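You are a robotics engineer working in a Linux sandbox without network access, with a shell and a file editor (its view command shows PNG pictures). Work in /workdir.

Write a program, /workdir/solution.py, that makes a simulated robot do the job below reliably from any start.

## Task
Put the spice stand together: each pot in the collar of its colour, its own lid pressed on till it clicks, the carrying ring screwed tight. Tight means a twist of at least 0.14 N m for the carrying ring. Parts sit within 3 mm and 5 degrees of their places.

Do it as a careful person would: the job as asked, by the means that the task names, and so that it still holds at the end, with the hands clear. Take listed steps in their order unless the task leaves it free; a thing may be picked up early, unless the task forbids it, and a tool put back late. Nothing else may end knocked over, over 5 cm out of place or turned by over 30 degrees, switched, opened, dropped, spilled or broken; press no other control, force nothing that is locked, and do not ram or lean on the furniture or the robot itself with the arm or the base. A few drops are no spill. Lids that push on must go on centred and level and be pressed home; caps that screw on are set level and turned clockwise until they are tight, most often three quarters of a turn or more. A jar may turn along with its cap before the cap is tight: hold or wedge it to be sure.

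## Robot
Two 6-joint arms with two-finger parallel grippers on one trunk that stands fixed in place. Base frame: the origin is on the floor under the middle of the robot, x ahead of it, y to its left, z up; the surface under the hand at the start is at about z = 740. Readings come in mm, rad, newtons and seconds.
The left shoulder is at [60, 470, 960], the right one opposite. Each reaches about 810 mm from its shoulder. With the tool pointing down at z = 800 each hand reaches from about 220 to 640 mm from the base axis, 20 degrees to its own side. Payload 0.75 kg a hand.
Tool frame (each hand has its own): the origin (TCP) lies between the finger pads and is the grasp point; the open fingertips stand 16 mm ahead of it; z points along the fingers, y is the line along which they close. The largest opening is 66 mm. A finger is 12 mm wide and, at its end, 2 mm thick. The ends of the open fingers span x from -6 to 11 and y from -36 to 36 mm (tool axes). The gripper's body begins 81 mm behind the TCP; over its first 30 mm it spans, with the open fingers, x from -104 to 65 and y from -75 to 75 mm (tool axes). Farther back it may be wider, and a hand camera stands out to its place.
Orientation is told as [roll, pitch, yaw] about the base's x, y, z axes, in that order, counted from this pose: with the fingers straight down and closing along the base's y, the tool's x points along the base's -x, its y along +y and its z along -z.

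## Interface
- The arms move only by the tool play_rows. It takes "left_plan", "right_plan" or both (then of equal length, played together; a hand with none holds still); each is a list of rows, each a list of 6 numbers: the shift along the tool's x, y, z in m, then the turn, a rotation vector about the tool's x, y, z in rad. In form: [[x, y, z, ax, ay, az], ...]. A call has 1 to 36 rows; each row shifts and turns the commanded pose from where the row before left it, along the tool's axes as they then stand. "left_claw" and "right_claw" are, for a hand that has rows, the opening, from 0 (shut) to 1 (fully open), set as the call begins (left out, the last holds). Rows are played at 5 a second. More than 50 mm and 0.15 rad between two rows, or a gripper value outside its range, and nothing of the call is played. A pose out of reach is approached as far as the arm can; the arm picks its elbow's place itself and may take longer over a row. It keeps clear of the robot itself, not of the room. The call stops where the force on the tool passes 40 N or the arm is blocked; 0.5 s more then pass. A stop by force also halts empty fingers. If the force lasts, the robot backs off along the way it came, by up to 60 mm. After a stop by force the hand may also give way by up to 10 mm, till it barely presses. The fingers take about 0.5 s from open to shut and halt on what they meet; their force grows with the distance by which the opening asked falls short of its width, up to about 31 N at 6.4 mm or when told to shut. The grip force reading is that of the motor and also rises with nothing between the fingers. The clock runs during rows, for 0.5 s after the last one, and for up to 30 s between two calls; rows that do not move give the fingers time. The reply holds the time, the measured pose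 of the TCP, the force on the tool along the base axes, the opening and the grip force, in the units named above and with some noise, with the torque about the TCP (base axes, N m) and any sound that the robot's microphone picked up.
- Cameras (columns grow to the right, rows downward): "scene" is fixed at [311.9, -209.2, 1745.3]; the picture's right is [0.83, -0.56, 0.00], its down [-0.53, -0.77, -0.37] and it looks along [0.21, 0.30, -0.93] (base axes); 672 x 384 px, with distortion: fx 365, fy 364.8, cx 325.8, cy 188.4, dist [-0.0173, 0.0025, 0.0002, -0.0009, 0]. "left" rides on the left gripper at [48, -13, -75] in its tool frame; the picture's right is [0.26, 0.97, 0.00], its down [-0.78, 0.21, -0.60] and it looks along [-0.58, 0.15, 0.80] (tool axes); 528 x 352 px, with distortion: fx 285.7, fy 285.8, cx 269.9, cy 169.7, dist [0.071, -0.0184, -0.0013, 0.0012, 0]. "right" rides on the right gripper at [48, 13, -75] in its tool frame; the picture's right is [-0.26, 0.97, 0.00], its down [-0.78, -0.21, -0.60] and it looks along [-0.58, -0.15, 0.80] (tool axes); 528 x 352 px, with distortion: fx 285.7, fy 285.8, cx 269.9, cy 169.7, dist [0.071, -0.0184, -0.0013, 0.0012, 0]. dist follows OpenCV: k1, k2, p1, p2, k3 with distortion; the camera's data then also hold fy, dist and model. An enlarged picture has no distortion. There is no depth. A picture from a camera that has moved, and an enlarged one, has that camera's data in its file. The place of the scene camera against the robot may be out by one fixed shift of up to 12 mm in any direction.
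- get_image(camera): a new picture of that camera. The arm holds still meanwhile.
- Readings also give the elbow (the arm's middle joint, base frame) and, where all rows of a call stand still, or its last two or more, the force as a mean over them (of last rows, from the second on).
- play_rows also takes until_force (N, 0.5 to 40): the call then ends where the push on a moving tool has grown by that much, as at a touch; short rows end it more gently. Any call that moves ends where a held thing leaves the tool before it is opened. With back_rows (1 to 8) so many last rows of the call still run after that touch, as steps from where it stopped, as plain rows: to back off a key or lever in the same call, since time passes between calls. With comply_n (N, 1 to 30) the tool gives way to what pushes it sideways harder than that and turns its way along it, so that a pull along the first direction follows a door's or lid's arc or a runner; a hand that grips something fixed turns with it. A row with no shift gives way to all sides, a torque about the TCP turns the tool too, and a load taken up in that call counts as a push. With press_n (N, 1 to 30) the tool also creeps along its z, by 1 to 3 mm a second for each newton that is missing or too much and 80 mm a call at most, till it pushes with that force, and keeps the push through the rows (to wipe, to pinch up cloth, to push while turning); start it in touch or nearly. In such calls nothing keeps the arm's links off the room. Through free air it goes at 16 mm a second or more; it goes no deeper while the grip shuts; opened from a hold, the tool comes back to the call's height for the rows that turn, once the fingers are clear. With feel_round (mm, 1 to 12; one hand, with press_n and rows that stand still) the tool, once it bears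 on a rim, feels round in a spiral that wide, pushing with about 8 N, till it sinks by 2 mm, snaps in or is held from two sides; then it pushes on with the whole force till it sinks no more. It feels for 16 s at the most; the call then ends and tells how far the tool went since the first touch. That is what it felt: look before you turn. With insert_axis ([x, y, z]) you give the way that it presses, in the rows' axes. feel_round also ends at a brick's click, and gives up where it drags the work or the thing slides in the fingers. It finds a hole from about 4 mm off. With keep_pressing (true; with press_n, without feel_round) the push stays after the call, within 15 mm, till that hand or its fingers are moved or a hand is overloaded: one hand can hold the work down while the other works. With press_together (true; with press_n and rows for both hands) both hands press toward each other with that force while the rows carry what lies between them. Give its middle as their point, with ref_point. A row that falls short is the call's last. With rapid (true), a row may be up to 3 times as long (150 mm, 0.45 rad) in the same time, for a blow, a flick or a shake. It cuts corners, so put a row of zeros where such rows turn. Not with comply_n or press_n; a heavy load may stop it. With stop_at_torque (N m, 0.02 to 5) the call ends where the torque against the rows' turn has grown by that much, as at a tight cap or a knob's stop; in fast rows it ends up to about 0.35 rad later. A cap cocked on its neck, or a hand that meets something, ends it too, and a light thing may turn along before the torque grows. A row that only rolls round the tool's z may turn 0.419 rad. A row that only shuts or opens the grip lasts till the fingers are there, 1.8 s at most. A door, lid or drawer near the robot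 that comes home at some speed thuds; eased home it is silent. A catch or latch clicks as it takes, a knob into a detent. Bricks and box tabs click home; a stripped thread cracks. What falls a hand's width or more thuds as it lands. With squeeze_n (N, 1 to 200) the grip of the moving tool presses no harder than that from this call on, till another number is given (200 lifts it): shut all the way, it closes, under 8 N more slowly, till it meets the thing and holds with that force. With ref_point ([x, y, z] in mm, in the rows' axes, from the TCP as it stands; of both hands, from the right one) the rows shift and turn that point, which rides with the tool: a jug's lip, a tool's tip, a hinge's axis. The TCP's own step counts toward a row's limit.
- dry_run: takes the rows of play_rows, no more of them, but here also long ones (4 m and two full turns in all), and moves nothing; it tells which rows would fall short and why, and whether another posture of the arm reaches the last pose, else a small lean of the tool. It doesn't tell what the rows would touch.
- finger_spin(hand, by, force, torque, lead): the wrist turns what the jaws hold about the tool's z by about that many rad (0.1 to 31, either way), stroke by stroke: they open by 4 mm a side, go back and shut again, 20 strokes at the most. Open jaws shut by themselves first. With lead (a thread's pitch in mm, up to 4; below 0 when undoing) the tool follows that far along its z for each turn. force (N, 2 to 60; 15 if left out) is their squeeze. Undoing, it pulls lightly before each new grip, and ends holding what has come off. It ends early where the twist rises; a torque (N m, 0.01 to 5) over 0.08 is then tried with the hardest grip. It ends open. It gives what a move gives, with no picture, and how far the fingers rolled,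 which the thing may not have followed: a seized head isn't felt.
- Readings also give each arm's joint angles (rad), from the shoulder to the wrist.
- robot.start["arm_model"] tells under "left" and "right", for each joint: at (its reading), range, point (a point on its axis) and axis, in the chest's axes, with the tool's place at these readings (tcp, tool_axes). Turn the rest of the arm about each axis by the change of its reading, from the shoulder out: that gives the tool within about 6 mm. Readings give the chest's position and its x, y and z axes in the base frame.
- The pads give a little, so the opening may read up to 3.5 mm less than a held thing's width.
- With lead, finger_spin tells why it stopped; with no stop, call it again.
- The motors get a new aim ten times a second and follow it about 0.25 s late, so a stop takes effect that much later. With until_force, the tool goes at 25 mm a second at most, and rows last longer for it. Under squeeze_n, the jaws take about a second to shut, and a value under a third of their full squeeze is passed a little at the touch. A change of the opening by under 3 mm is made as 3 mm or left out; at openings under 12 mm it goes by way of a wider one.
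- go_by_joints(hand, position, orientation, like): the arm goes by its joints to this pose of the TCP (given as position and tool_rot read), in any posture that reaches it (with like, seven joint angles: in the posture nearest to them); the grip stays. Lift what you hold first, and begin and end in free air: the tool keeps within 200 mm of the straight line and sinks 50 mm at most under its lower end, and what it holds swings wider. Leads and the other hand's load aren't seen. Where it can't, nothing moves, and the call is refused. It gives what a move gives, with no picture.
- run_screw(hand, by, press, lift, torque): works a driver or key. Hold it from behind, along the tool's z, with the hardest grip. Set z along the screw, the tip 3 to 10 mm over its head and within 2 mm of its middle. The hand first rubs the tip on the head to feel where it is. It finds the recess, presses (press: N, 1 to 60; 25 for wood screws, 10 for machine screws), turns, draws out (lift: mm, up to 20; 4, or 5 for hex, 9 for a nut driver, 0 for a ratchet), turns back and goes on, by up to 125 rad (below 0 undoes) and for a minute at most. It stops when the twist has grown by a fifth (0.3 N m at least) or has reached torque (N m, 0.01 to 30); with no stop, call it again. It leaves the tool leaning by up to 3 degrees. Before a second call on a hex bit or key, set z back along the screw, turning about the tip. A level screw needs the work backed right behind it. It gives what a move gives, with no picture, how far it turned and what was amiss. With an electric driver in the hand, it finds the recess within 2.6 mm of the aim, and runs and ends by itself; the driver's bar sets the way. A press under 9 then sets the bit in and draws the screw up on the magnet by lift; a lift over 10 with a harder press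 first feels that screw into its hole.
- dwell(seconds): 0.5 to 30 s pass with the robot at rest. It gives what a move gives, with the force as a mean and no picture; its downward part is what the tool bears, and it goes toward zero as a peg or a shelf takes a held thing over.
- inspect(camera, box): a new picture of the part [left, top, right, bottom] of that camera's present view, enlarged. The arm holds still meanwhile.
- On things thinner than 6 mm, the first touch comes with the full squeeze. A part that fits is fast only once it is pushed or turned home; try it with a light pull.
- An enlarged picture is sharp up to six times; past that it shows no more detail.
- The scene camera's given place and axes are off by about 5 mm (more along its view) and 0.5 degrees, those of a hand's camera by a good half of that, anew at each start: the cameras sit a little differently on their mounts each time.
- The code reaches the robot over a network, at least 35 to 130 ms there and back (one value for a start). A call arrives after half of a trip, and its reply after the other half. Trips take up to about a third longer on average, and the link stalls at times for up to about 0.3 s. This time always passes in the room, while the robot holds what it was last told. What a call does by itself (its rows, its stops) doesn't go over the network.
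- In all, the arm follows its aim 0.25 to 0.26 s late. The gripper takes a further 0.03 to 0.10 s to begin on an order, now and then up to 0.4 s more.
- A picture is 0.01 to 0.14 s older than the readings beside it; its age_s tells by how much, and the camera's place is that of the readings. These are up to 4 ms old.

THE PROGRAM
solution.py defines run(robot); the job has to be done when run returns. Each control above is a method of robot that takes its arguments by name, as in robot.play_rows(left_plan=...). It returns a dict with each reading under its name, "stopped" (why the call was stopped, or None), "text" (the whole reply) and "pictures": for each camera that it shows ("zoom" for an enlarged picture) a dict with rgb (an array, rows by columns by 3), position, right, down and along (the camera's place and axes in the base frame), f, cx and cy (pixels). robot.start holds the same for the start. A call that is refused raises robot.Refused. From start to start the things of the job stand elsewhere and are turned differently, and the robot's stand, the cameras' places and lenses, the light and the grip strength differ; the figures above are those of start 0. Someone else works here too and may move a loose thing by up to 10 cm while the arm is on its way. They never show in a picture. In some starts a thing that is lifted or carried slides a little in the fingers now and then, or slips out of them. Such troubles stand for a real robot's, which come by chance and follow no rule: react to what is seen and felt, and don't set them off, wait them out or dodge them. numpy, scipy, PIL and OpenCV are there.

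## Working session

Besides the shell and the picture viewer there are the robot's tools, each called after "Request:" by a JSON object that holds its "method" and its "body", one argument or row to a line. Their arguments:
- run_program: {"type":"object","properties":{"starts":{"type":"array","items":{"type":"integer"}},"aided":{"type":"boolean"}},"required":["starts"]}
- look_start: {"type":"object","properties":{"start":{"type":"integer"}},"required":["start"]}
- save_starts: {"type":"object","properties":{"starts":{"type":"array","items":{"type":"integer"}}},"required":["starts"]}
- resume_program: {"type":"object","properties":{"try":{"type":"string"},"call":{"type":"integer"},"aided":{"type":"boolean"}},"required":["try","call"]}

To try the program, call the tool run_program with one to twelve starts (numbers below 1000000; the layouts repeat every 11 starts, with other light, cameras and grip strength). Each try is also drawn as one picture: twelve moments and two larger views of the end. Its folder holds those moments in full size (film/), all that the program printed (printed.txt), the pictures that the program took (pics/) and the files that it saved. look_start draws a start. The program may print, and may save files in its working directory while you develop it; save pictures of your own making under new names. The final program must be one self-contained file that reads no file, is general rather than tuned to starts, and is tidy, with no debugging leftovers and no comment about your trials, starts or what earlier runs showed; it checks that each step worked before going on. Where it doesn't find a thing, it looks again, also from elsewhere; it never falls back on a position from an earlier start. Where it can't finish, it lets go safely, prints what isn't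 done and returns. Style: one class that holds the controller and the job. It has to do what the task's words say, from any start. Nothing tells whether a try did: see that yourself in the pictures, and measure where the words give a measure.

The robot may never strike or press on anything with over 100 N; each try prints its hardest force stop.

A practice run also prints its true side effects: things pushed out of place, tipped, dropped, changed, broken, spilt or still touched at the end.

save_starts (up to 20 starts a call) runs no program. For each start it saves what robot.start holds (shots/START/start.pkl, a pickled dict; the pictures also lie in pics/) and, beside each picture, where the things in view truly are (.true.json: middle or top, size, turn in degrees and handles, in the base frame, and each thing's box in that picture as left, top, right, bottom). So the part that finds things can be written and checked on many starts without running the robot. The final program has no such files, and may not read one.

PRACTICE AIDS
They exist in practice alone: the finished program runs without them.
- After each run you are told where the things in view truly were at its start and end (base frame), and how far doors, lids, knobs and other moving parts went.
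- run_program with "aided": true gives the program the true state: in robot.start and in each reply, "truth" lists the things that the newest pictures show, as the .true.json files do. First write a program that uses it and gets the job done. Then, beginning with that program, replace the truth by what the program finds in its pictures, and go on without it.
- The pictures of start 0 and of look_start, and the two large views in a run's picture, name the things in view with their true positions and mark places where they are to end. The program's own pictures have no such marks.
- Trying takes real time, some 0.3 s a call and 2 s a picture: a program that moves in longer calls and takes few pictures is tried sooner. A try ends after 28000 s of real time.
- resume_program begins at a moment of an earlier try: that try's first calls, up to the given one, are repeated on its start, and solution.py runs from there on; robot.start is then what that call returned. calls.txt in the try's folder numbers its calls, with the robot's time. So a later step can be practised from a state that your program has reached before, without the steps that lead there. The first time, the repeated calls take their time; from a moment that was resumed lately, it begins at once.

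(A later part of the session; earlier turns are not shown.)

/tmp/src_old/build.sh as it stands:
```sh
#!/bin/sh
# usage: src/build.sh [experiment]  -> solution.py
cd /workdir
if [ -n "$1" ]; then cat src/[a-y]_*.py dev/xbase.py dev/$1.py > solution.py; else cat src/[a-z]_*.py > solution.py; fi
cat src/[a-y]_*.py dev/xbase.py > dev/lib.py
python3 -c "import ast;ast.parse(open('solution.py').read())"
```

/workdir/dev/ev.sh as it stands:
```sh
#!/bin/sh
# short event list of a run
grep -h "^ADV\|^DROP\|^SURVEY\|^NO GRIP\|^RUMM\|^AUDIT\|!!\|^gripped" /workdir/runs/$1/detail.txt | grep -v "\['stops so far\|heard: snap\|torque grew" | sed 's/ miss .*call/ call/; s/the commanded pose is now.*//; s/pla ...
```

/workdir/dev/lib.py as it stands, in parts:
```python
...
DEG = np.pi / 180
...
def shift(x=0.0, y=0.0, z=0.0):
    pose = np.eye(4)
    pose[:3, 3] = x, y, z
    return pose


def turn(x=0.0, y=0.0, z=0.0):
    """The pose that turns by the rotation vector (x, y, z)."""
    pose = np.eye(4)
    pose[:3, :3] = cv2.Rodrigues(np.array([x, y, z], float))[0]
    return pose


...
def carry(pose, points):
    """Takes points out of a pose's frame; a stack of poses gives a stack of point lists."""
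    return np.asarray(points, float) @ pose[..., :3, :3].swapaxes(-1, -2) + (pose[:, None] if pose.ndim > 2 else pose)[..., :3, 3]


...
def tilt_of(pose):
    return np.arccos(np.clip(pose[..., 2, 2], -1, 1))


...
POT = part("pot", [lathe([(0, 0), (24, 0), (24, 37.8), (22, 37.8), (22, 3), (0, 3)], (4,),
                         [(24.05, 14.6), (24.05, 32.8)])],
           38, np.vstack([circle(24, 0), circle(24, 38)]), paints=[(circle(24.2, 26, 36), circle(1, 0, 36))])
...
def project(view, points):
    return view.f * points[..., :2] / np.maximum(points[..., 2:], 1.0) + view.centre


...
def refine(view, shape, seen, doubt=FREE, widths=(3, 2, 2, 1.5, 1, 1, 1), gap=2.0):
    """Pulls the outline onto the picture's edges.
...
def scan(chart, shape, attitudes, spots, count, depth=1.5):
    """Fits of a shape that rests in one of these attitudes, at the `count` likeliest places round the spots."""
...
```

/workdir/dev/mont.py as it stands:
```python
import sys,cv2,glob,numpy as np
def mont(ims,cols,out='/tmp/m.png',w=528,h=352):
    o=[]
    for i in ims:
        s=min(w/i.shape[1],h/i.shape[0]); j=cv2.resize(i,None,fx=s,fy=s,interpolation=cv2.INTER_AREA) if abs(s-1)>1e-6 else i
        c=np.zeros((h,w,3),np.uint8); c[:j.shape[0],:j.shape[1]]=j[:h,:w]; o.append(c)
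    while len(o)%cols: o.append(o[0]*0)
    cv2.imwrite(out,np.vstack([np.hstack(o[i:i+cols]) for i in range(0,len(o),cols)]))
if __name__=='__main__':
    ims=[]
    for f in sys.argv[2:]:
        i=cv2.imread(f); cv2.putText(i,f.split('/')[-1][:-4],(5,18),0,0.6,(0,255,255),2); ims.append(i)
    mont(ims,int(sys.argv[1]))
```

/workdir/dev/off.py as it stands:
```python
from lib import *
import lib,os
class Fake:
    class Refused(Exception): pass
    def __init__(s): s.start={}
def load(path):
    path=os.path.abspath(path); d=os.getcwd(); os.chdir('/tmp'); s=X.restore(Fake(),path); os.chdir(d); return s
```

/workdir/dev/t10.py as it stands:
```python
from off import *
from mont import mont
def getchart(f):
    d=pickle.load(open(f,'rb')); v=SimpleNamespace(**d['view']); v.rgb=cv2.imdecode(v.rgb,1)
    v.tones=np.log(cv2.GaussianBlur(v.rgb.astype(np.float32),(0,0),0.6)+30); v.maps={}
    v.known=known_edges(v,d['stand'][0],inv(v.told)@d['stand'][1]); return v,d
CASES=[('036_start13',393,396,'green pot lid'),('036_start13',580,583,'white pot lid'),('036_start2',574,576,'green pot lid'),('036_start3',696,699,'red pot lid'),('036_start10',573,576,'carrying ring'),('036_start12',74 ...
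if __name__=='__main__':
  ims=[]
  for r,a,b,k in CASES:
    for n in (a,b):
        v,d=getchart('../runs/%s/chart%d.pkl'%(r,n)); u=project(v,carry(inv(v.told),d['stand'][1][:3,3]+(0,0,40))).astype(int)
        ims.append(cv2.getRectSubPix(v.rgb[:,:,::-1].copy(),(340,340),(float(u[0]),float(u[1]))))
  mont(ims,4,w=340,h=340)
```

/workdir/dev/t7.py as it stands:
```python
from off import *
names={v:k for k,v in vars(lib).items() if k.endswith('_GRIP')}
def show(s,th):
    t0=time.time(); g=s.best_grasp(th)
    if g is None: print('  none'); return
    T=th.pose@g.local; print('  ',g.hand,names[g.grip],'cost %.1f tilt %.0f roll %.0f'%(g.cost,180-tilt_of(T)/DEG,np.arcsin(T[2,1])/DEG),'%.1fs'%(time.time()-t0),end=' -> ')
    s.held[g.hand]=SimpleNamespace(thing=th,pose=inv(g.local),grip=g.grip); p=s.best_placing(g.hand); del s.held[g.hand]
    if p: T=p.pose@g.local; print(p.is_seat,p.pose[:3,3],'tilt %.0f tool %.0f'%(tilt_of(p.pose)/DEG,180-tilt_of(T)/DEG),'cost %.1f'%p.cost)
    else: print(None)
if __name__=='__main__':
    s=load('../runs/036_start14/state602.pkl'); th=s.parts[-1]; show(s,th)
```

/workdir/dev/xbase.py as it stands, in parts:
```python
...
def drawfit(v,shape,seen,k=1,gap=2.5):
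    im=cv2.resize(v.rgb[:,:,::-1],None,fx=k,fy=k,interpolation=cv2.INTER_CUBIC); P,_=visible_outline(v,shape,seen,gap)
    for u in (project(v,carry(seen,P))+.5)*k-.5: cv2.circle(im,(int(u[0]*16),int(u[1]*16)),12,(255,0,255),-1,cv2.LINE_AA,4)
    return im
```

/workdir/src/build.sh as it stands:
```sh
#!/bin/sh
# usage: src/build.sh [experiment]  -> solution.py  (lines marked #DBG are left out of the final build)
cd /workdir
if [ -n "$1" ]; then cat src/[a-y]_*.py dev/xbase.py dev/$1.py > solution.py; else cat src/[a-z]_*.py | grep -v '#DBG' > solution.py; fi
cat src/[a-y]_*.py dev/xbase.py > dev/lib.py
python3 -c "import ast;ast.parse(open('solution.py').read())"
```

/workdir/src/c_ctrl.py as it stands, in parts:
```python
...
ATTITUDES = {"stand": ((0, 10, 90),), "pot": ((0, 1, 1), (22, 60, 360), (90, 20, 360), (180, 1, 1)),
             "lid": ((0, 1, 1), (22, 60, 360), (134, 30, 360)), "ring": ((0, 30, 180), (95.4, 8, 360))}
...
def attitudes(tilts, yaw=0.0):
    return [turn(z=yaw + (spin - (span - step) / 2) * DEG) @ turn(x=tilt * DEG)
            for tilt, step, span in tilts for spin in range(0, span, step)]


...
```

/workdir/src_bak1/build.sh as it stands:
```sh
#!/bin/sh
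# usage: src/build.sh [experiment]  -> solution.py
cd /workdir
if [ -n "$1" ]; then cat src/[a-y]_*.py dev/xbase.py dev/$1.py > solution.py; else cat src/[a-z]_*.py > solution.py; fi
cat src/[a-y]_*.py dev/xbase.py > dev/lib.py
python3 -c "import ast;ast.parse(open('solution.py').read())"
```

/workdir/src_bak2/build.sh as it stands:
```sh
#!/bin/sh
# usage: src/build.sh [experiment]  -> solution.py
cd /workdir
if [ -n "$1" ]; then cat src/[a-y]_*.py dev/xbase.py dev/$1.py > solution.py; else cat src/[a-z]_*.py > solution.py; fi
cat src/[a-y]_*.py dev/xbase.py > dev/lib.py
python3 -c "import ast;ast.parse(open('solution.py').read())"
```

```bash
cd /workdir/dev; cat > t17.py <<'E'
from t7 import *
from t10 import getchart
from mont import mont
import glob
s=load('../runs/037_start1/state204.pkl'); f=sorted(glob.glob('../runs/037_start1/chart2*.pkl'))[0]; v,d=getchart(f)
c=np.array([198,100,764.]); ims=[]; u=project(v,carry(inv(v.told),c))
fits=[]
for yaw in(0,180):
    P=shift(*c)@turn(z=yaw*DEG)@turn(x=90*DEG)@shift(*-POT.middle); fits.append(refine(v,POT,inv(v.told)@P,(30,30,1.5,.1,.1,.1),gap=POT.size/20))
fits+=[f for f in scan(v,POT,attitudes(ATTITUDES['pot']),v.spots[norm(v.spots[:,:2]-c[:2],axis=1)<90],2)]
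for fit in fits:
    print(fit.score,fit.evidence,carry(v.told@fit.seen,POT.middle),tilt_of(v.told@fit.seen)/DEG)
    im=drawfit(v,POT,fit.seen,3,2.5); ims.append(cv2.getRectSubPix(im,(400,400),(float(u[0]*3),float(u[1]*3))))
mont(ims,4,w=400,h=400)
E
python3 t17.py
```

```text
0.4115625497504998 45.823339219348426 [200.9  99.8 763.7] 90.14916978325446
0.3369947063400632 7.9309589891418595 [201.2 100.3 763.6] 88.15105097352182
0.3360234720885186 25.10802040792614 [204.5 103.4 773. ] 95.07933503210532
0.4115656767835201 -34.46339829826078 [203.3  24.1 771.6] 91.90316308939084
```

View /tmp/m.png

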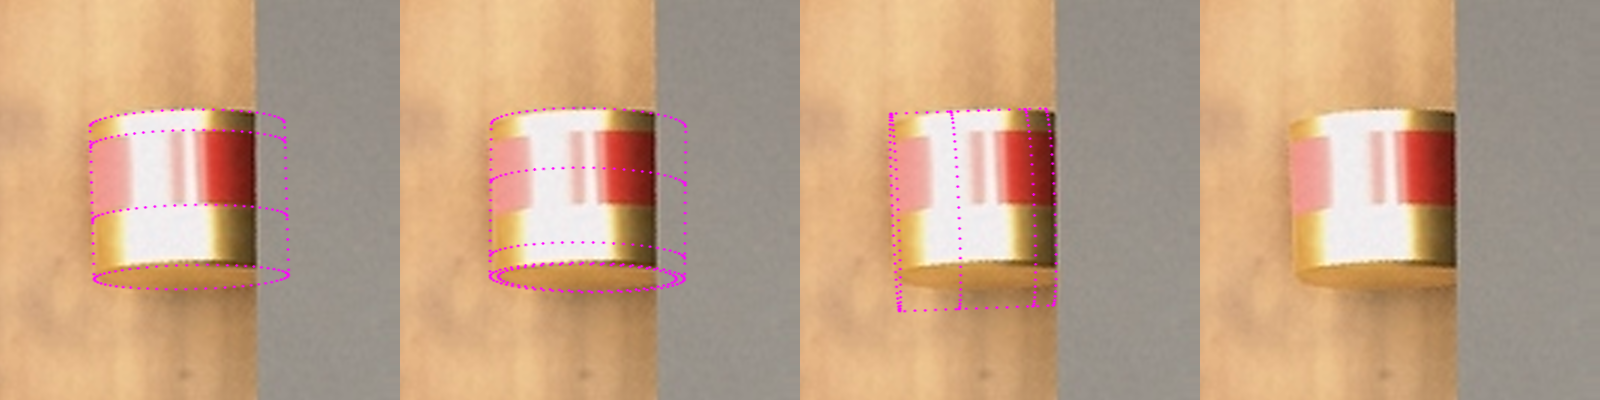

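```bash
cd /workdir; sed -i 's/^SEED=1; PROB=.*/SEED=2; PROB=dict(pot=.18,lid=.22,ring=.45)/; /def put_back(s): return True/d' dev/x11.py; src/build.sh x11
```

```text
(no output)
```

Request:
{"method": "run_program", "body": {
  "starts": [132,133,134,135,136,115,138,139,140,130,131],
  "aided": true
}}

```text
start 132: the program ran to its end; ended at 1228 s after 770 calls; force stops 0; side effects: none; picture: runs/044_start132/film.png
truly, at the start (base frame, mm): round spice stand middle [537.0, 129.0, 766.0], turned 82.0 degrees; red spice pot middle [673.0, -81.0, 769.0], turned 55.0 degrees; green spice pot middle [585.0, 277.0, 769.0], turned -53.0 degrees; blue spice pot middle [527.0, -230.0, 769.0], turned -85.0 degrees; white spice pot middle [616.0, 409.0, 769.0], turned 21.0 degrees; red pot lid middle [508.0, 349.0, 764.0], turned -17.0 degrees; green pot lid middle [434.0, -146.0, 764.0], turned -129.0 degrees; blue pot lid middle [490.0, 455.0, 764.0], turned -87.0 degrees; white pot lid middle [409.0, -58.0, 764.0], turned 72.0 degrees; carrying ring middle [642.0, -197.0, 759.0], turned -158.0 degrees; grey felt board middle [549.0, 137.0, 750.0], turned -90.0 degrees
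truly, at the end (base frame, mm): round spice stand middle [517.0, 145.0, 766.0], turned 79.0 degrees; red spice pot middle [471.0, 114.0, 777.0], turned 59.0 degrees; green spice pot middle [486.0, 190.0, 777.0], turned -79.0 degrees; blue spice pot middle [564.0, 176.0, 777.0], turned -158.0 degrees; white spice pot middle [548.0, 99.0, 777.0], turned -146.0 degrees; red pot lid middle [471.0, 114.0, 805.0], turned -155.0 degrees; green pot lid middle [486.0, 190.0, 805.0], turned -84.0 degrees; blue pot lid middle [564.0, 176.0, 805.0], turned 113.0 degrees; white pot lid middle [548.0, 99.0, 805.0], turned 169.0 degrees; carrying ring middle [517.0, 145.0, 821.0], turned 170.0 degrees
   !! 90 play_rows 159.8 ['stopped in row 6 (left hand): the held thing left the tool; the commanded pose is now the measured one']
DROP white pot #246 rel [ 24.5 -49.2  27.1] tilt 0
ADV white pot FAILED  #228 379
DROP red lid #382 rel [ 33.  102.1  13. ] tilt 133
ADV red lid FAILED  #442 669
DROP ring #614 rel [ 23.7 107.1  12. ] tilt 101
The spice stand is put together.

start 133: the program ran to its end; ended at 981 s after 660 calls; force stops 0; side effects: none; picture: runs/044_start133/film.png
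truly, at the start (base frame, mm): round spice stand middle [546.0, 77.0, 766.0], turned -90.0 degrees; red spice pot middle [648.0, -55.0, 769.0], turned -179.0 degrees; green spice pot middle [601.0, 237.0, 769.0], turned -90.0 degrees; blue spice pot middle [661.0, -232.0, 769.0], turned 118.0 degrees; white spice pot middle [638.0, 343.0, 769.0], turned 145.0 degrees; red pot lid middle [476.0, 397.0, 764.0], turned -120.0 degrees; green pot lid middle [426.0, -110.0, 764.0], turned 110.0 degrees; blue pot lid middle [410.0, 262.0, 764.0], turned 42.0 degrees; white pot lid middle [440.0, -188.0, 764.0], turned -39.0 degrees; carrying ring middle [530.0, -298.0, 758.0], turned 22.0 degrees; grey felt board middle [546.0, 77.0, 750.0], turned -90.0 degrees
truly, at the end (base frame, mm): round spice stand middle [538.0, 84.0, 766.0], turned -88.0 degrees; red spice pot middle [576.0, 126.0, 777.0], turned -155.0 degrees; green spice pot middle [578.0, 46.0, 777.0], turned 159.0 degrees; blue spice pot middle [500.0, 43.0, 777.0], turned 134.0 degrees; white spice pot middle [497.0, 122.0, 777.0], turned -122.0 degrees; red pot lid middle [576.0, 126.0, 805.0], turned -109.0 degrees; green pot lid middle [578.0, 46.0, 805.0], turned -157.0 degrees; blue pot lid middle [500.0, 43.0, 805.0], turned -60.0 degrees; white pot lid middle [497.0, 122.0, 805.0], turned 15.0 degrees; carrying ring middle [538.0, 84.0, 821.0], turned -58.0 degrees
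   !! 264 play_rows 407.8 ['stopped in row 7 (left hand): the held thing left the tool; the commanded pose is now the measured one']
DROP white lid #365 rel [-169.9  -66.8    5. ] tilt 0
DROP red lid #407 rel [ 37.8 119.   14. ] tilt 0
The spice stand is put together.

start 134: the program ran to its end; ended at 1174 s after 719 calls; force stops 0; side effects: none; picture: runs/044_start134/film.png
truly, at the start (base frame, mm): round spice stand middle [536.0, 113.0, 766.0], turned -85.0 degrees; red spice pot middle [670.0, -50.0, 769.0], turned 105.0 degrees; green spice pot middle [680.0, 264.0, 769.0], turned -43.0 degrees; blue spice pot middle [521.0, -309.0, 765.0], turned -126.0 degrees; white spice pot middle [652.0, 350.0, 769.0], turned -19.0 degrees; red pot lid middle [476.0, 395.0, 764.0], turned 15.0 degrees; green pot lid middle [489.0, -207.0, 764.0], turned -31.0 degrees; blue pot lid middle [423.0, -31.0, 764.0], turned -163.0 degrees; white pot lid middle [423.0, -126.0, 764.0], turned -163.0 degrees; carrying ring middle [588.0, -266.0, 759.0], turned -100.0 degrees; grey felt board middle [559.0, 88.0, 750.0], turned -90.0 degrees
truly, at the end (base frame, mm): round spice stand middle [512.0, 132.0, 766.0], turned -88.0 degrees; red spice pot middle [550.0, 173.0, 777.0], turned 123.0 degrees; green spice pot middle [552.0, 94.0, 777.0], turned -74.0 degrees; blue spice pot middle [474.0, 91.0, 777.0], turned 30.0 degrees; white spice pot middle [472.0, 171.0, 777.0], turned 86.0 degrees; red pot lid middle [550.0, 173.0, 805.0], turned 106.0 degrees; green pot lid middle [552.0, 94.0, 805.0], turned 104.0 degrees; blue pot lid middle [474.0, 91.0, 805.0], turned 76.0 degrees; white pot lid middle [472.0, 171.0, 805.0], turned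 -106.0 degrees; carrying ring middle [512.0, 132.0, 821.0], turned -59.0 degrees
DROP white lid #416 rel [-71.3  -4.4  25. ] tilt 9
   !! 447 play_rows 688.6 ['stopped in row 7 (left hand): the held thing left the tool; the commanded pose is now the measured one']
ADV white lid FAILED  #437 689
DROP ring #547 rel [-222.7 -203.8   -1. ] tilt 95
The spice stand is put together.

start 135: the program ran to its end; ended at 1780 s after 1001 calls; force stops 0; side effects: none; picture: runs/044_start135/film.png
truly, at the start (base frame, mm): round spice stand middle [560.0, 34.0, 766.0], turned 90.0 degrees; red spice pot middle [700.0, 202.0, 769.0], turned 76.0 degrees; green spice pot middle [588.0, 239.0, 769.0], turned -129.0 degrees; blue spice pot middle [579.0, -221.0, 769.0], turned 73.0 degrees; white spice pot middle [614.0, 361.0, 769.0], turned 84.0 degrees; red pot lid middle [464.0, 277.0, 764.0], turned 173.0 degrees; green pot lid middle [412.0, -183.0, 764.0], turned 40.0 degrees; blue pot lid middle [485.0, 376.0, 764.0], turned -140.0 degrees; white pot lid middle [488.0, -105.0, 764.0], turned -152.0 degrees; carrying ring middle [681.0, -224.0, 757.0], turned -140.0 degrees; grey felt board middle [559.0, 49.0, 750.0], turned -92.0 degrees
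truly, at the end (base frame, mm): round spice stand middle [551.0, 41.0, 766.0], turned 91.0 degrees; red spice pot middle [513.0, 0.0, 777.0], turned 166.0 degrees; green spice pot middle [511.0, 79.0, 777.0], turned -41.0 degrees; blue spice pot middle [590.0, 81.0, 777.0], turned -84.0 degrees; white spice pot middle [592.0, 2.0, 777.0], turned 12.0 degrees; red pot lid middle [513.0, 0.0, 805.0], turned 72.0 degrees; green pot lid middle [511.0, 79.0, 805.0], turned 68.0 degrees; blue pot lid middle [590.0, 81.0, 805.0], turned 67.0 degrees; white pot lid middle [592.0, 2.0, 805.0], turned 148.0 degrees; carrying ring middle [551.0, 41.0, 821.0], turned 120.0 degrees
   !! 181 play_rows 296.1 ['heard: thud']
DROP red pot #185 rel [-54.2 -23.   39.1] tilt 0
DROP red lid #383 rel [-43.5 -43.2  56. ] tilt 0
   !! 580 play_rows 917.5 ['stopped in row 4 (right hand): the held thing left the tool; the commanded pose is now the measured one']
DROP ring #666 rel [ 6.8 57.5 33. ] tilt 64
ADV ring FAILED  #648 1048
The spice stand is put together.

start 136: the program ran to its end; ended at 1580 s after 970 calls; force stops 0; side effects: none; picture: runs/044_start136/film.png
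truly, at the start (base frame, mm): round spice stand middle [560.0, 25.0, 766.0], turned -90.0 degrees; red spice pot middle [588.0, 205.0, 769.0], turned 55.0 degrees; green spice pot middle [690.0, 214.0, 769.0], turned -137.0 degrees; blue spice pot middle [530.0, -207.0, 769.0], turned 93.0 degrees; white spice pot middle [600.0, 297.0, 769.0], turned 139.0 degrees; red pot lid middle [430.0, 181.0, 764.0], turned 148.0 degrees; green pot lid middle [487.0, -288.0, 764.0], turned -24.0 degrees; blue pot lid middle [437.0, 281.0, 764.0], turned 49.0 degrees; white pot lid middle [439.0, -178.0, 764.0], turned 57.0 degrees; carrying ring middle [615.0, -292.0, 759.0], turned 155.0 degrees; grey felt board middle [560.0, 25.0, 750.0], turned -90.0 degrees
truly, at the end (base frame, mm): round spice stand middle [553.0, 34.0, 766.0], turned -98.0 degrees; red spice pot middle [598.0, 68.0, 777.0], turned 77.0 degrees; green spice pot middle [587.0, -10.0, 777.0], turned -130.0 degrees; blue spice pot middle [509.0, 1.0, 777.0], turned -103.0 degrees; white spice pot middle [520.0, 79.0, 777.0], turned 117.0 degrees; red pot lid middle [598.0, 68.0, 805.0], turned 109.0 degrees; green pot lid middle [587.0, -10.0, 805.0], turned 131.0 degrees; blue pot lid middle [509.0, 1.0, 805.0], turned -28.0 degrees; white pot lid middle [520.0, 79.0, 805.0], turned 149.0 degrees; carrying ring middle [553.0, 34.0, 821.0], turned -38.0 degrees
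   !! 69 play_rows 120.2 ['stopped in row 6 (left hand): the held thing left the tool; the commanded pose is now the measured one']
   !! 262 play_rows 402.9 ['stopped in row 7 (left hand): the held thing left the tool; the commanded pose is now the measured one']
   !! 291 play_rows 445.4 ['stopped in row 7 (left hand): the held thing left the tool; the commanded pose is now the measured one']
ADV red pot FAILED  #282 445
DROP red lid #401 rel [25.  36.7 60. ] tilt 0
   !! 468 play_rows 676.3 ['stopped in row 7 (right hand): the held thing left the tool; the commanded pose is now the measured one']
DROP green lid #506 rel [  -3.2 -391.    14. ] tilt 0
DROP white lid #543 rel [ -57.1 -276.    14. ] tilt 0
ADV white lid FAILED  #527 769
   !! 663 play_rows 930.7 ['stopped in row 5 (right hand): the held thing left the tool; the commanded pose is now the measured one']
DROP ring #697 rel [ 126.6 -407.     9. ] tilt 95
ADV ring FAILED  #684 978
   !! 924 play_rows 1518.5 ["left hand out of reach, approached as far as the arm can: row 1 (row 1: the arm can't take that pose from this"]
   !! 936 play_rows 1540.2 ["left hand out of reach, approached as far as the arm can: row 1 (row 1: the arm can't take that pose from this"]
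The spice stand is put together.

start 115: the program ran to its end; ended at 1448 s after 894 calls; force stops 0; side effects: none; picture: runs/044_start115/film.png
truly, at the start (base frame, mm): round spice stand middle [543.0, 13.0, 766.0], turned -88.0 degrees; red spice pot middle [672.0, 69.0, 769.0], turned -94.0 degrees; green spice pot middle [635.0, -130.0, 769.0], turned 99.0 degrees; blue spice pot middle [624.0, -349.0, 769.0], turned 89.0 degrees; white spice pot middle [531.0, 352.0, 769.0], turned -127.0 degrees; red pot lid middle [456.0, 245.0, 764.0], turned -171.0 degrees; green pot lid middle [460.0, -276.0, 764.0], turned 166.0 degrees; blue pot lid middle [417.0, 161.0, 764.0], turned 112.0 degrees; white pot lid middle [404.0, -150.0, 764.0], turned -130.0 degrees; carrying ring middle [525.0, -150.0, 759.0], turned -72.0 degrees; grey felt board middle [543.0, 13.0, 750.0], turned -88.0 degrees; leaflet middle [820.0, 59.0, 873.0], turned -91.0 degrees
truly, at the end (base frame, mm): round spice stand middle [535.0, 19.0, 766.0], turned -86.0 degrees; red spice pot middle [573.0, 61.0, 777.0], turned 67.0 degrees; green spice pot middle [577.0, -18.0, 777.0], turned 130.0 degrees; blue spice pot middle [499.0, -22.0, 777.0], turned -63.0 degrees; white spice pot middle [492.0, 56.0, 777.0], turned -154.0 degrees; red pot lid middle [573.0, 61.0, 805.0], turned 99.0 degrees; green pot lid middle [577.0, -18.0, 805.0], turned 92.0 degrees; blue pot lid middle [499.0, -22.0, 805.0], turned -160.0 degrees; white pot lid middle [492.0, 56.0, 805.0], turned 13.0 degrees; carrying ring middle [535.0, 19.0, 821.0], turned -42.0 degrees
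   !! 69 play_rows 125.8 ['stopped in row 12 (left hand): the held thing left the tool; the commanded pose is now the measured one']
DROP blue pot #205 rel [  49.5 -181.9   24. ] tilt 90
   !! 270 play_rows 448.7 ['heard: thud', 'stopped in row 6 (left hand): the held thing left the tool; the commanded pose is now the measured one']
DROP red pot #349 rel [103.6  69.3  24. ] tilt 90
ADV red pot FAILED  #333 572
DROP green lid #432 rel [ -19.7 -361.4   14. ] tilt 0
DROP red lid #543 rel [ 11.6 103.8  19. ] tilt 15
DROP ring #680 rel [-163.8   -3.2   -1. ] tilt 95
The spice stand is put together.

start 138: the program ran to its end; ended at 1311 s after 878 calls; force stops 0; side effects: none; picture: runs/044_start138/film.png
truly, at the start (base frame, mm): round spice stand middle [560.0, 75.0, 766.0], turned -90.0 degrees; red spice pot middle [593.0, -100.0, 769.0], turned -114.0 degrees; green spice pot middle [587.0, 212.0, 769.0], turned -78.0 degrees; blue spice pot middle [672.0, -214.0, 769.0], turned 43.0 degrees; white spice pot middle [554.0, 415.0, 769.0], turned 39.0 degrees; red pot lid middle [419.0, 317.0, 764.0], turned -173.0 degrees; green pot lid middle [512.0, -322.0, 760.0], turned 68.0 degrees; blue pot lid middle [459.0, 389.0, 764.0], turned 157.0 degrees; white pot lid middle [482.0, -150.0, 764.0], turned 47.0 degrees; carrying ring middle [617.0, -312.0, 754.0], turned 67.0 degrees; grey felt board middle [560.0, 75.0, 750.0], turned -90.0 degrees
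truly, at the end (base frame, mm): round spice stand middle [549.0, 83.0, 766.0], turned -93.0 degrees; red spice pot middle [591.0, 121.0, 777.0], turned 50.0 degrees; green spice pot middle [587.0, 41.0, 777.0], turned -43.0 degrees; blue spice pot middle [508.0, 46.0, 777.0], turned 67.0 degrees; white spice pot middle [512.0, 125.0, 777.0], turned 31.0 degrees; red pot lid middle [591.0, 121.0, 805.0], turned -105.0 degrees; green pot lid middle [587.0, 41.0, 805.0], turned -20.0 degrees; blue pot lid middle [508.0, 46.0, 805.0], turned 78.0 degrees; white pot lid middle [512.0, 125.0, 805.0], turned 87.0 degrees; carrying ring middle [549.0, 83.0, 821.0], turned 117.0 degrees
DROP white pot #235 rel [ -1.3 121.8  19. ] tilt 0
   !! 299 play_rows 431.6 ['stopped in row 11 (left hand): the held thing left the tool; the commanded pose is now the measured one']
DROP red lid #304 rel [  8.2 108.9  15. ] tilt 3
   !! 423 play_rows 592.0 ['stopped in row 10 (right hand): the held thing left the tool; the commanded pose is now the measured one']
DROP blue lid #497 rel [-37.  171.2  14. ] tilt 0
ADV blue lid FAILED  #481 686
   !! 685 play_rows 962.7 ['heard: thud']
DROP ring #689 rel [-73.   -1.1  17. ] tilt 94
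The spice stand is put together.

start 139: the program ran to its end; ended at 1004 s after 633 calls; force stops 0; side effects: none; picture: runs/044_start139/film.png
truly, at the start (base frame, mm): round spice stand middle [551.0, 22.0, 766.0], turned -91.0 degrees; red spice pot middle [601.0, -176.0, 769.0], turned 82.0 degrees; green spice pot middle [609.0, 216.0, 769.0], turned -100.0 degrees; blue spice pot middle [571.0, -373.0, 765.0], turned 21.0 degrees; white spice pot middle [541.0, 306.0, 769.0], turned 115.0 degrees; red pot lid middle [428.0, 195.0, 764.0], turned -10.0 degrees; green pot lid middle [446.0, -107.0, 764.0], turned 173.0 degrees; blue pot lid middle [459.0, 300.0, 764.0], turned 46.0 degrees; white pot lid middle [475.0, -367.0, 761.0], turned -168.0 degrees; carrying ring middle [587.0, -279.0, 759.0], turned -155.0 degrees; grey felt board middle [551.0, 22.0, 750.0], turned -91.0 degrees
truly, at the end (base frame, mm): round spice stand middle [549.0, 39.0, 766.0], turned -92.0 degrees; red spice pot middle [590.0, 77.0, 777.0], turned 85.0 degrees; green spice pot middle [588.0, -2.0, 777.0], turned -106.0 degrees; blue spice pot middle [508.0, 0.0, 777.0], turned 9.0 degrees; white spice pot middle [511.0, 80.0, 777.0], turned 95.0 degrees; red pot lid middle [590.0, 77.0, 805.0], turned 4.0 degrees; green pot lid middle [588.0, -2.0, 805.0], turned 126.0 degrees; blue pot lid middle [508.0, 0.0, 805.0], turned -77.0 degrees; white pot lid middle [511.0, 80.0, 805.0], turned -134.0 degrees; carrying ring middle [549.0, 39.0, 821.0], turned 133.0 degrees
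DROP white lid #417 rel [-0.1 -3.8 36. ] tilt 97
The spice stand is put together.

start 140: the program ran to its end; ended at 920 s after 601 calls; force stops 0; side effects: none; picture: runs/044_start140/film.png
truly, at the start (base frame, mm): round spice stand middle [537.0, 50.0, 766.0], turned -92.0 degrees; red spice pot middle [638.0, -129.0, 769.0], turned 137.0 degrees; green spice pot middle [596.0, 208.0, 769.0], turned -92.0 degrees; blue spice pot middle [636.0, -282.0, 769.0], turned -171.0 degrees; white spice pot middle [543.0, 285.0, 769.0], turned 3.0 degrees; red pot lid middle [401.0, 232.0, 764.0], turned -145.0 degrees; green pot lid middle [438.0, -229.0, 764.0], turned -142.0 degrees; blue pot lid middle [478.0, 256.0, 764.0], turned -92.0 degrees; white pot lid middle [407.0, -84.0, 764.0], turned -51.0 degrees; carrying ring middle [628.0, -209.0, 759.0], turned 133.0 degrees; grey felt board middle [537.0, 50.0, 750.0], turned -92.0 degrees
truly, at the end (base frame, mm): round spice stand middle [532.0, 59.0, 766.0], turned -96.0 degrees; red spice pot middle [575.0, 95.0, 777.0], turned 151.0 degrees; green spice pot middle [567.0, 15.0, 777.0], turned -142.0 degrees; blue spice pot middle [488.0, 25.0, 777.0], turned -160.0 degrees; white spice pot middle [497.0, 102.0, 777.0], turned -17.0 degrees; red pot lid middle [575.0, 95.0, 805.0], turned 103.0 degrees; green pot lid middle [567.0, 15.0, 805.0], turned -140.0 degrees; blue pot lid middle [488.0, 25.0, 805.0], turned 171.0 degrees; white pot lid middle [497.0, 102.0, 805.0], turned 48.0 degrees; carrying ring middle [532.0, 59.0, 821.0], turned 113.0 degrees
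DROP green lid #264 rel [ 35.7 -47.5  56. ] tilt 0
DROP ring #438 rel [-128.3 -126.    -1. ] tilt 95
The spice stand is put together.

start 130: the program ran to its end; ended at 1462 s after 899 calls; force stops 0; side effects: none; picture: runs/044_start130/film.png
truly, at the start (base frame, mm): round spice stand middle [552.0, 100.0, 766.0], turned -6.0 degrees; red spice pot middle [611.0, -48.0, 769.0], turned -88.0 degrees; green spice pot middle [621.0, 274.0, 769.0], turned 101.0 degrees; blue spice pot middle [606.0, -285.0, 765.0], turned 93.0 degrees; white spice pot middle [568.0, 357.0, 769.0], turned -122.0 degrees; red pot lid middle [476.0, 421.0, 764.0], turned -176.0 degrees; green pot lid middle [423.0, -179.0, 764.0], turned 112.0 degrees; blue pot lid middle [443.0, 241.0, 764.0], turned 85.0 degrees; white pot lid middle [414.0, -38.0, 764.0], turned 7.0 degrees; carrying ring middle [522.0, -134.0, 759.0], turned -8.0 degrees; grey felt board middle [551.0, 110.0, 750.0], turned -88.0 degrees
truly, at the end (base frame, mm): round spice stand middle [544.0, 110.0, 766.0], turned -4.0 degrees; red spice pot middle [507.0, 152.0, 777.0], turned 18.0 degrees; green spice pot middle [586.0, 146.0, 777.0], turned -174.0 degrees; blue spice pot middle [580.0, 68.0, 777.0], turned -59.0 degrees; white spice pot middle [501.0, 73.0, 777.0], turned -120.0 degrees; red pot lid middle [507.0, 152.0, 805.0], turned 172.0 degrees; green pot lid middle [586.0, 146.0, 805.0], turned -41.0 degrees; blue pot lid middle [580.0, 68.0, 805.0], turned -128.0 degrees; white pot lid middle [501.0, 73.0, 805.0], turned -116.0 degrees; carrying ring middle [544.0, 110.0, 821.0], turned 102.0 degrees
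DROP red pot #148 rel [  91.4 -176.    21. ] tilt 0
DROP blue pot #291 rel [  39.8 -145.    19. ] tilt 180
ADV blue pot FAILED  #272 443
   !! 525 play_rows 783.3 ['heard: thud']
DROP green lid #529 rel [ 97.2 -22.4  21. ] tilt 25
DROP ring #630 rel [ 8.4 53.2 21. ] tilt 107
ADV ring FAILED  #693 1097
The spice stand is put together.

start 131: the program ran to its end; ended at 1062 s after 583 calls; force stops 0; side effects: none; picture: runs/044_start131/film.png
truly, at the start (base frame, mm): round spice stand middle [539.0, 115.0, 766.0], turned -94.0 degrees; red spice pot middle [685.0, 129.0, 769.0], turned -101.0 degrees; green spice pot middle [639.0, 295.0, 769.0], turned 63.0 degrees; blue spice pot middle [594.0, -108.0, 769.0], turned -92.0 degrees; white spice pot middle [540.0, 461.0, 769.0], turned 80.0 degrees; red pot lid middle [422.0, 401.0, 764.0], turned 105.0 degrees; green pot lid middle [486.0, -50.0, 764.0], turned -23.0 degrees; blue pot lid middle [472.0, 294.0, 764.0], turned -25.0 degrees; white pot lid middle [443.0, -218.0, 764.0], turned -134.0 degrees; carrying ring middle [654.0, -149.0, 759.0], turned -24.0 degrees; grey felt board middle [549.0, 139.0, 750.0], turned -92.0 degrees
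truly, at the end (base frame, mm): round spice stand middle [514.0, 136.0, 766.0], turned -96.0 degrees; red spice pot middle [558.0, 172.0, 777.0], turned -168.0 degrees; green spice pot middle [549.0, 93.0, 777.0], turned 56.0 degrees; blue spice pot middle [471.0, 101.0, 777.0], turned -39.0 degrees; white spice pot middle [479.0, 180.0, 777.0], turned 43.0 degrees; red pot lid middle [558.0, 172.0, 805.0], turned -37.0 degrees; green pot lid middle [549.0, 93.0, 805.0], turned -89.0 degrees; blue pot lid middle [471.0, 101.0, 805.0], turned 44.0 degrees; white pot lid middle [479.0, 180.0, 805.0], turned -80.0 degrees; carrying ring middle [514.0, 136.0, 821.0], turned -6.0 degrees
DROP ring #422 rel [-186.8 -136.7   39. ] tilt 0
The spice stand is put together.
```

```bash
cd /workdir; cp -r src src_bak3; for s in 130 131 132 135 136; do echo "== $s"; dev/ev.sh 044_start$s | grep -v "ok seated\|^gripped\|left the tool" | sed 's/visited //; s/lost: \[\]//' | cut -c1-100 | tail -n 17; done; grep "^92[2-5] \|^93[5-7] " runs/044_start136/joints.txt | cut -c1-250; grep -h "BACK" runs/044_*/detail.txt
```

```text
== 130
ADV green lid ok  #488 755
   !! 525  783.3 ['heard: thud']
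DROP green lid #529 rel [ 97.2 -22.4  21. ] tilt 25
ADV green lid FAILED  #511 787
SURVEY #550 rounds 2 ['l+'] 
ADV ring ok  #586 909
DROP ring #630 rel [ 8.4 53.2 21. ] tilt 107
ADV ring FAILED  #611 942
SURVEY #671 rounds 6 ['r+'] 
ADV ring ok  #671 1073
NO GRIP ring 699
ADV ring FAILED  #693 1097
AUDIT True 710
SURVEY #729 rounds 1 ['r+'] 
ADV ring ok  #729 1188
ADV ring ok  #753 1231
AUDIT True 898
== 131
SURVEY #57 rounds 1 9 
NO GRIP green pot 178
ADV green pot FAILED  #173 292
SURVEY #194 rounds 1 ['p+'] 
ADV white lid ok  #223 379
ADV ring ok  #382 602
DROP ring #422 rel [-186.8 -136.7   39. ] tilt 0
ADV ring FAILED  #404 630
SURVEY #490 rounds 15 ['r+'] 
AUDIT True 582
== 132
DROP red lid #382 rel [ 33.  102.1  13. ] tilt 133
ADV red lid FAILED  #364 564
SURVEY #406 rounds 1 ['l+'] 
NO GRIP red lid 448
ADV red lid FAILED  #442 669
AUDIT True 459
SURVEY #479 rounds 1 ['l+'] 
ADV red lid ok  #479 741
ADV ring ok  #529 828
ADV ring ok  #553 864
ADV ring ok  #575 902
DROP ring #614 rel [ 23.7 107.1  12. ] tilt 101
ADV ring FAILED  #596 936
SURVEY #638 rounds 1 ['r+'] 
ADV ring ok  #638 1005
ADV ring ok  #658 1047
AUDIT True 769
== 135
ADV red lid FAILED  #360 550
SURVEY #461 rounds 18 ['l+'] 
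ADV ring FAILED  #567 918
SURVEY #602 rounds 1 ['r+'] 
ADV ring ok  #602 980
ADV ring ok  #625 1018
DROP ring #666 rel [ 6.8 57.5 33. ] tilt 64
ADV ring FAILED  #648 1048
AUDIT True 680
SURVEY #698 rounds 2 ['r+'] 
NO GRIP ring 712
ADV ring FAILED  #698 1124
SURVEY #788 rounds 18 ['r-', 'r+'] 
ADV ring ok  #788 1452
ADV ring ok  #814 1498
ADV ring ok  #836 1542
AUDIT True 1000
== 136
ADV white lid FAILED  #527 769
AUDIT True 558
SURVEY #576 rounds 1 ['l+'] 
ADV ring FAILED  #649 931
SURVEY #684 rounds 1 ['r+'] 
DROP ring #697 rel [ 126.6 -407.     9. ] tilt 95
ADV ring FAILED  #684 978
AUDIT True 711
SURVEY #729 rounds 1 ['r+'] 
ADV ring ok  #729 1047
NO GRIP ring 762
ADV ring FAILED  #749 1072
SURVEY #829 rounds 17 ['r+'] 
ADV ring ok  #829 1360
   !! 924  1518.5 ["left hand out of reach, approached as far as the arm can: row 1 (row 1: the arm 
   !! 936  1540.2 ["left hand out of reach, approached as far as the arm can: row 1 (row 1: the arm 
AUDIT True 969
922 1515.1 l tighten<screw<advance<advance<assemble<f aim [-0.691  0.892  0.882 -0.025  1.414  2.916] q [-0.691  0.862  0.871 -0.024  1.412  2.902] p [486.7 106.3 861.2] F [-4.2  2.7  7. ] M [ -9. -23.  23.] w 3.2
923 1516.3 l tighten<screw<advance<advance<assemble<f aim [-0.691  0.892  0.882 -0.025  1.414  2.956] q [-0.691  0.862  0.871 -0.024  1.412  2.934] p [486.8 106.4 861.2] F [-0.3  0.8  9.1] M [-5. -8. 26.] w 3.2
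924 1518.5 l wait<regrip<screw<advance<advance<assemb aim [-0.691  0.892  0.882 -0.025  1.414  2.956] q [-0.693  0.862  0.869 -0.026  1.412  2.93 ] p [486.7 106.  861.5] F [-5.2  4.1 -1.7] M [ -6. -14.   1.] w 61.9
925 1519.3 l anchor<wait<regrip<screw<advance<advance aim [-0.692  0.833  0.864 -0.026  1.412  2.93 ] q [-0.693  0.862  0.869 -0.024  1.414  2.93 ] p [486.6 106.1 861.6] F [-0.1  0.3 -0.1] M [ 5. 14. -3.] w 61.9
935 1538.2 l tighten<screw<advance<advance<assemble<f aim [-0.689  0.899  0.867 -0.028  1.423 -0.045] q [-0.691  0.873  0.859 -0.028  1.417 -0.058] p [487.8 105.4 859. ] F [ 4.6 -3.3  9.7] M [15. 16. 37.] w 3.2
936 1540.2 l wait<let_go<advance<advance<assemble<fin aim [-0.689  0.899  0.867 -0.028  1.423 -0.045] q [-0.691  0.873  0.857 -0.028  1.417 -0.07 ] p [487.7 105.3 859.2] F [-6.4  2.6 -1.5] M [ -7. -13.   0.] w 62.3
937 1541.0 l anchor<wait<let_go<advance<advance<assem aim [-0.689  0.843  0.854 -0.03   1.414 -0.068] q [-0.691  0.873  0.857 -0.028  1.417 -0.07 ] p [487.8 105.4 859.3] F [ 0.9 -0.6  0.1] M [ 7. 14. -2.] w 62.3
BACK True [-8.2  6.5]
BACK True [-9.5  8. ]
BACK True [-9.6  7.1]
BACK True [-7.1  7.2]
BACK True [-7.   9.7]
BACK True [-10.5   8.2]
BACK True [-6.9 17.4]
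BACK True [-7.2  9.5]
```

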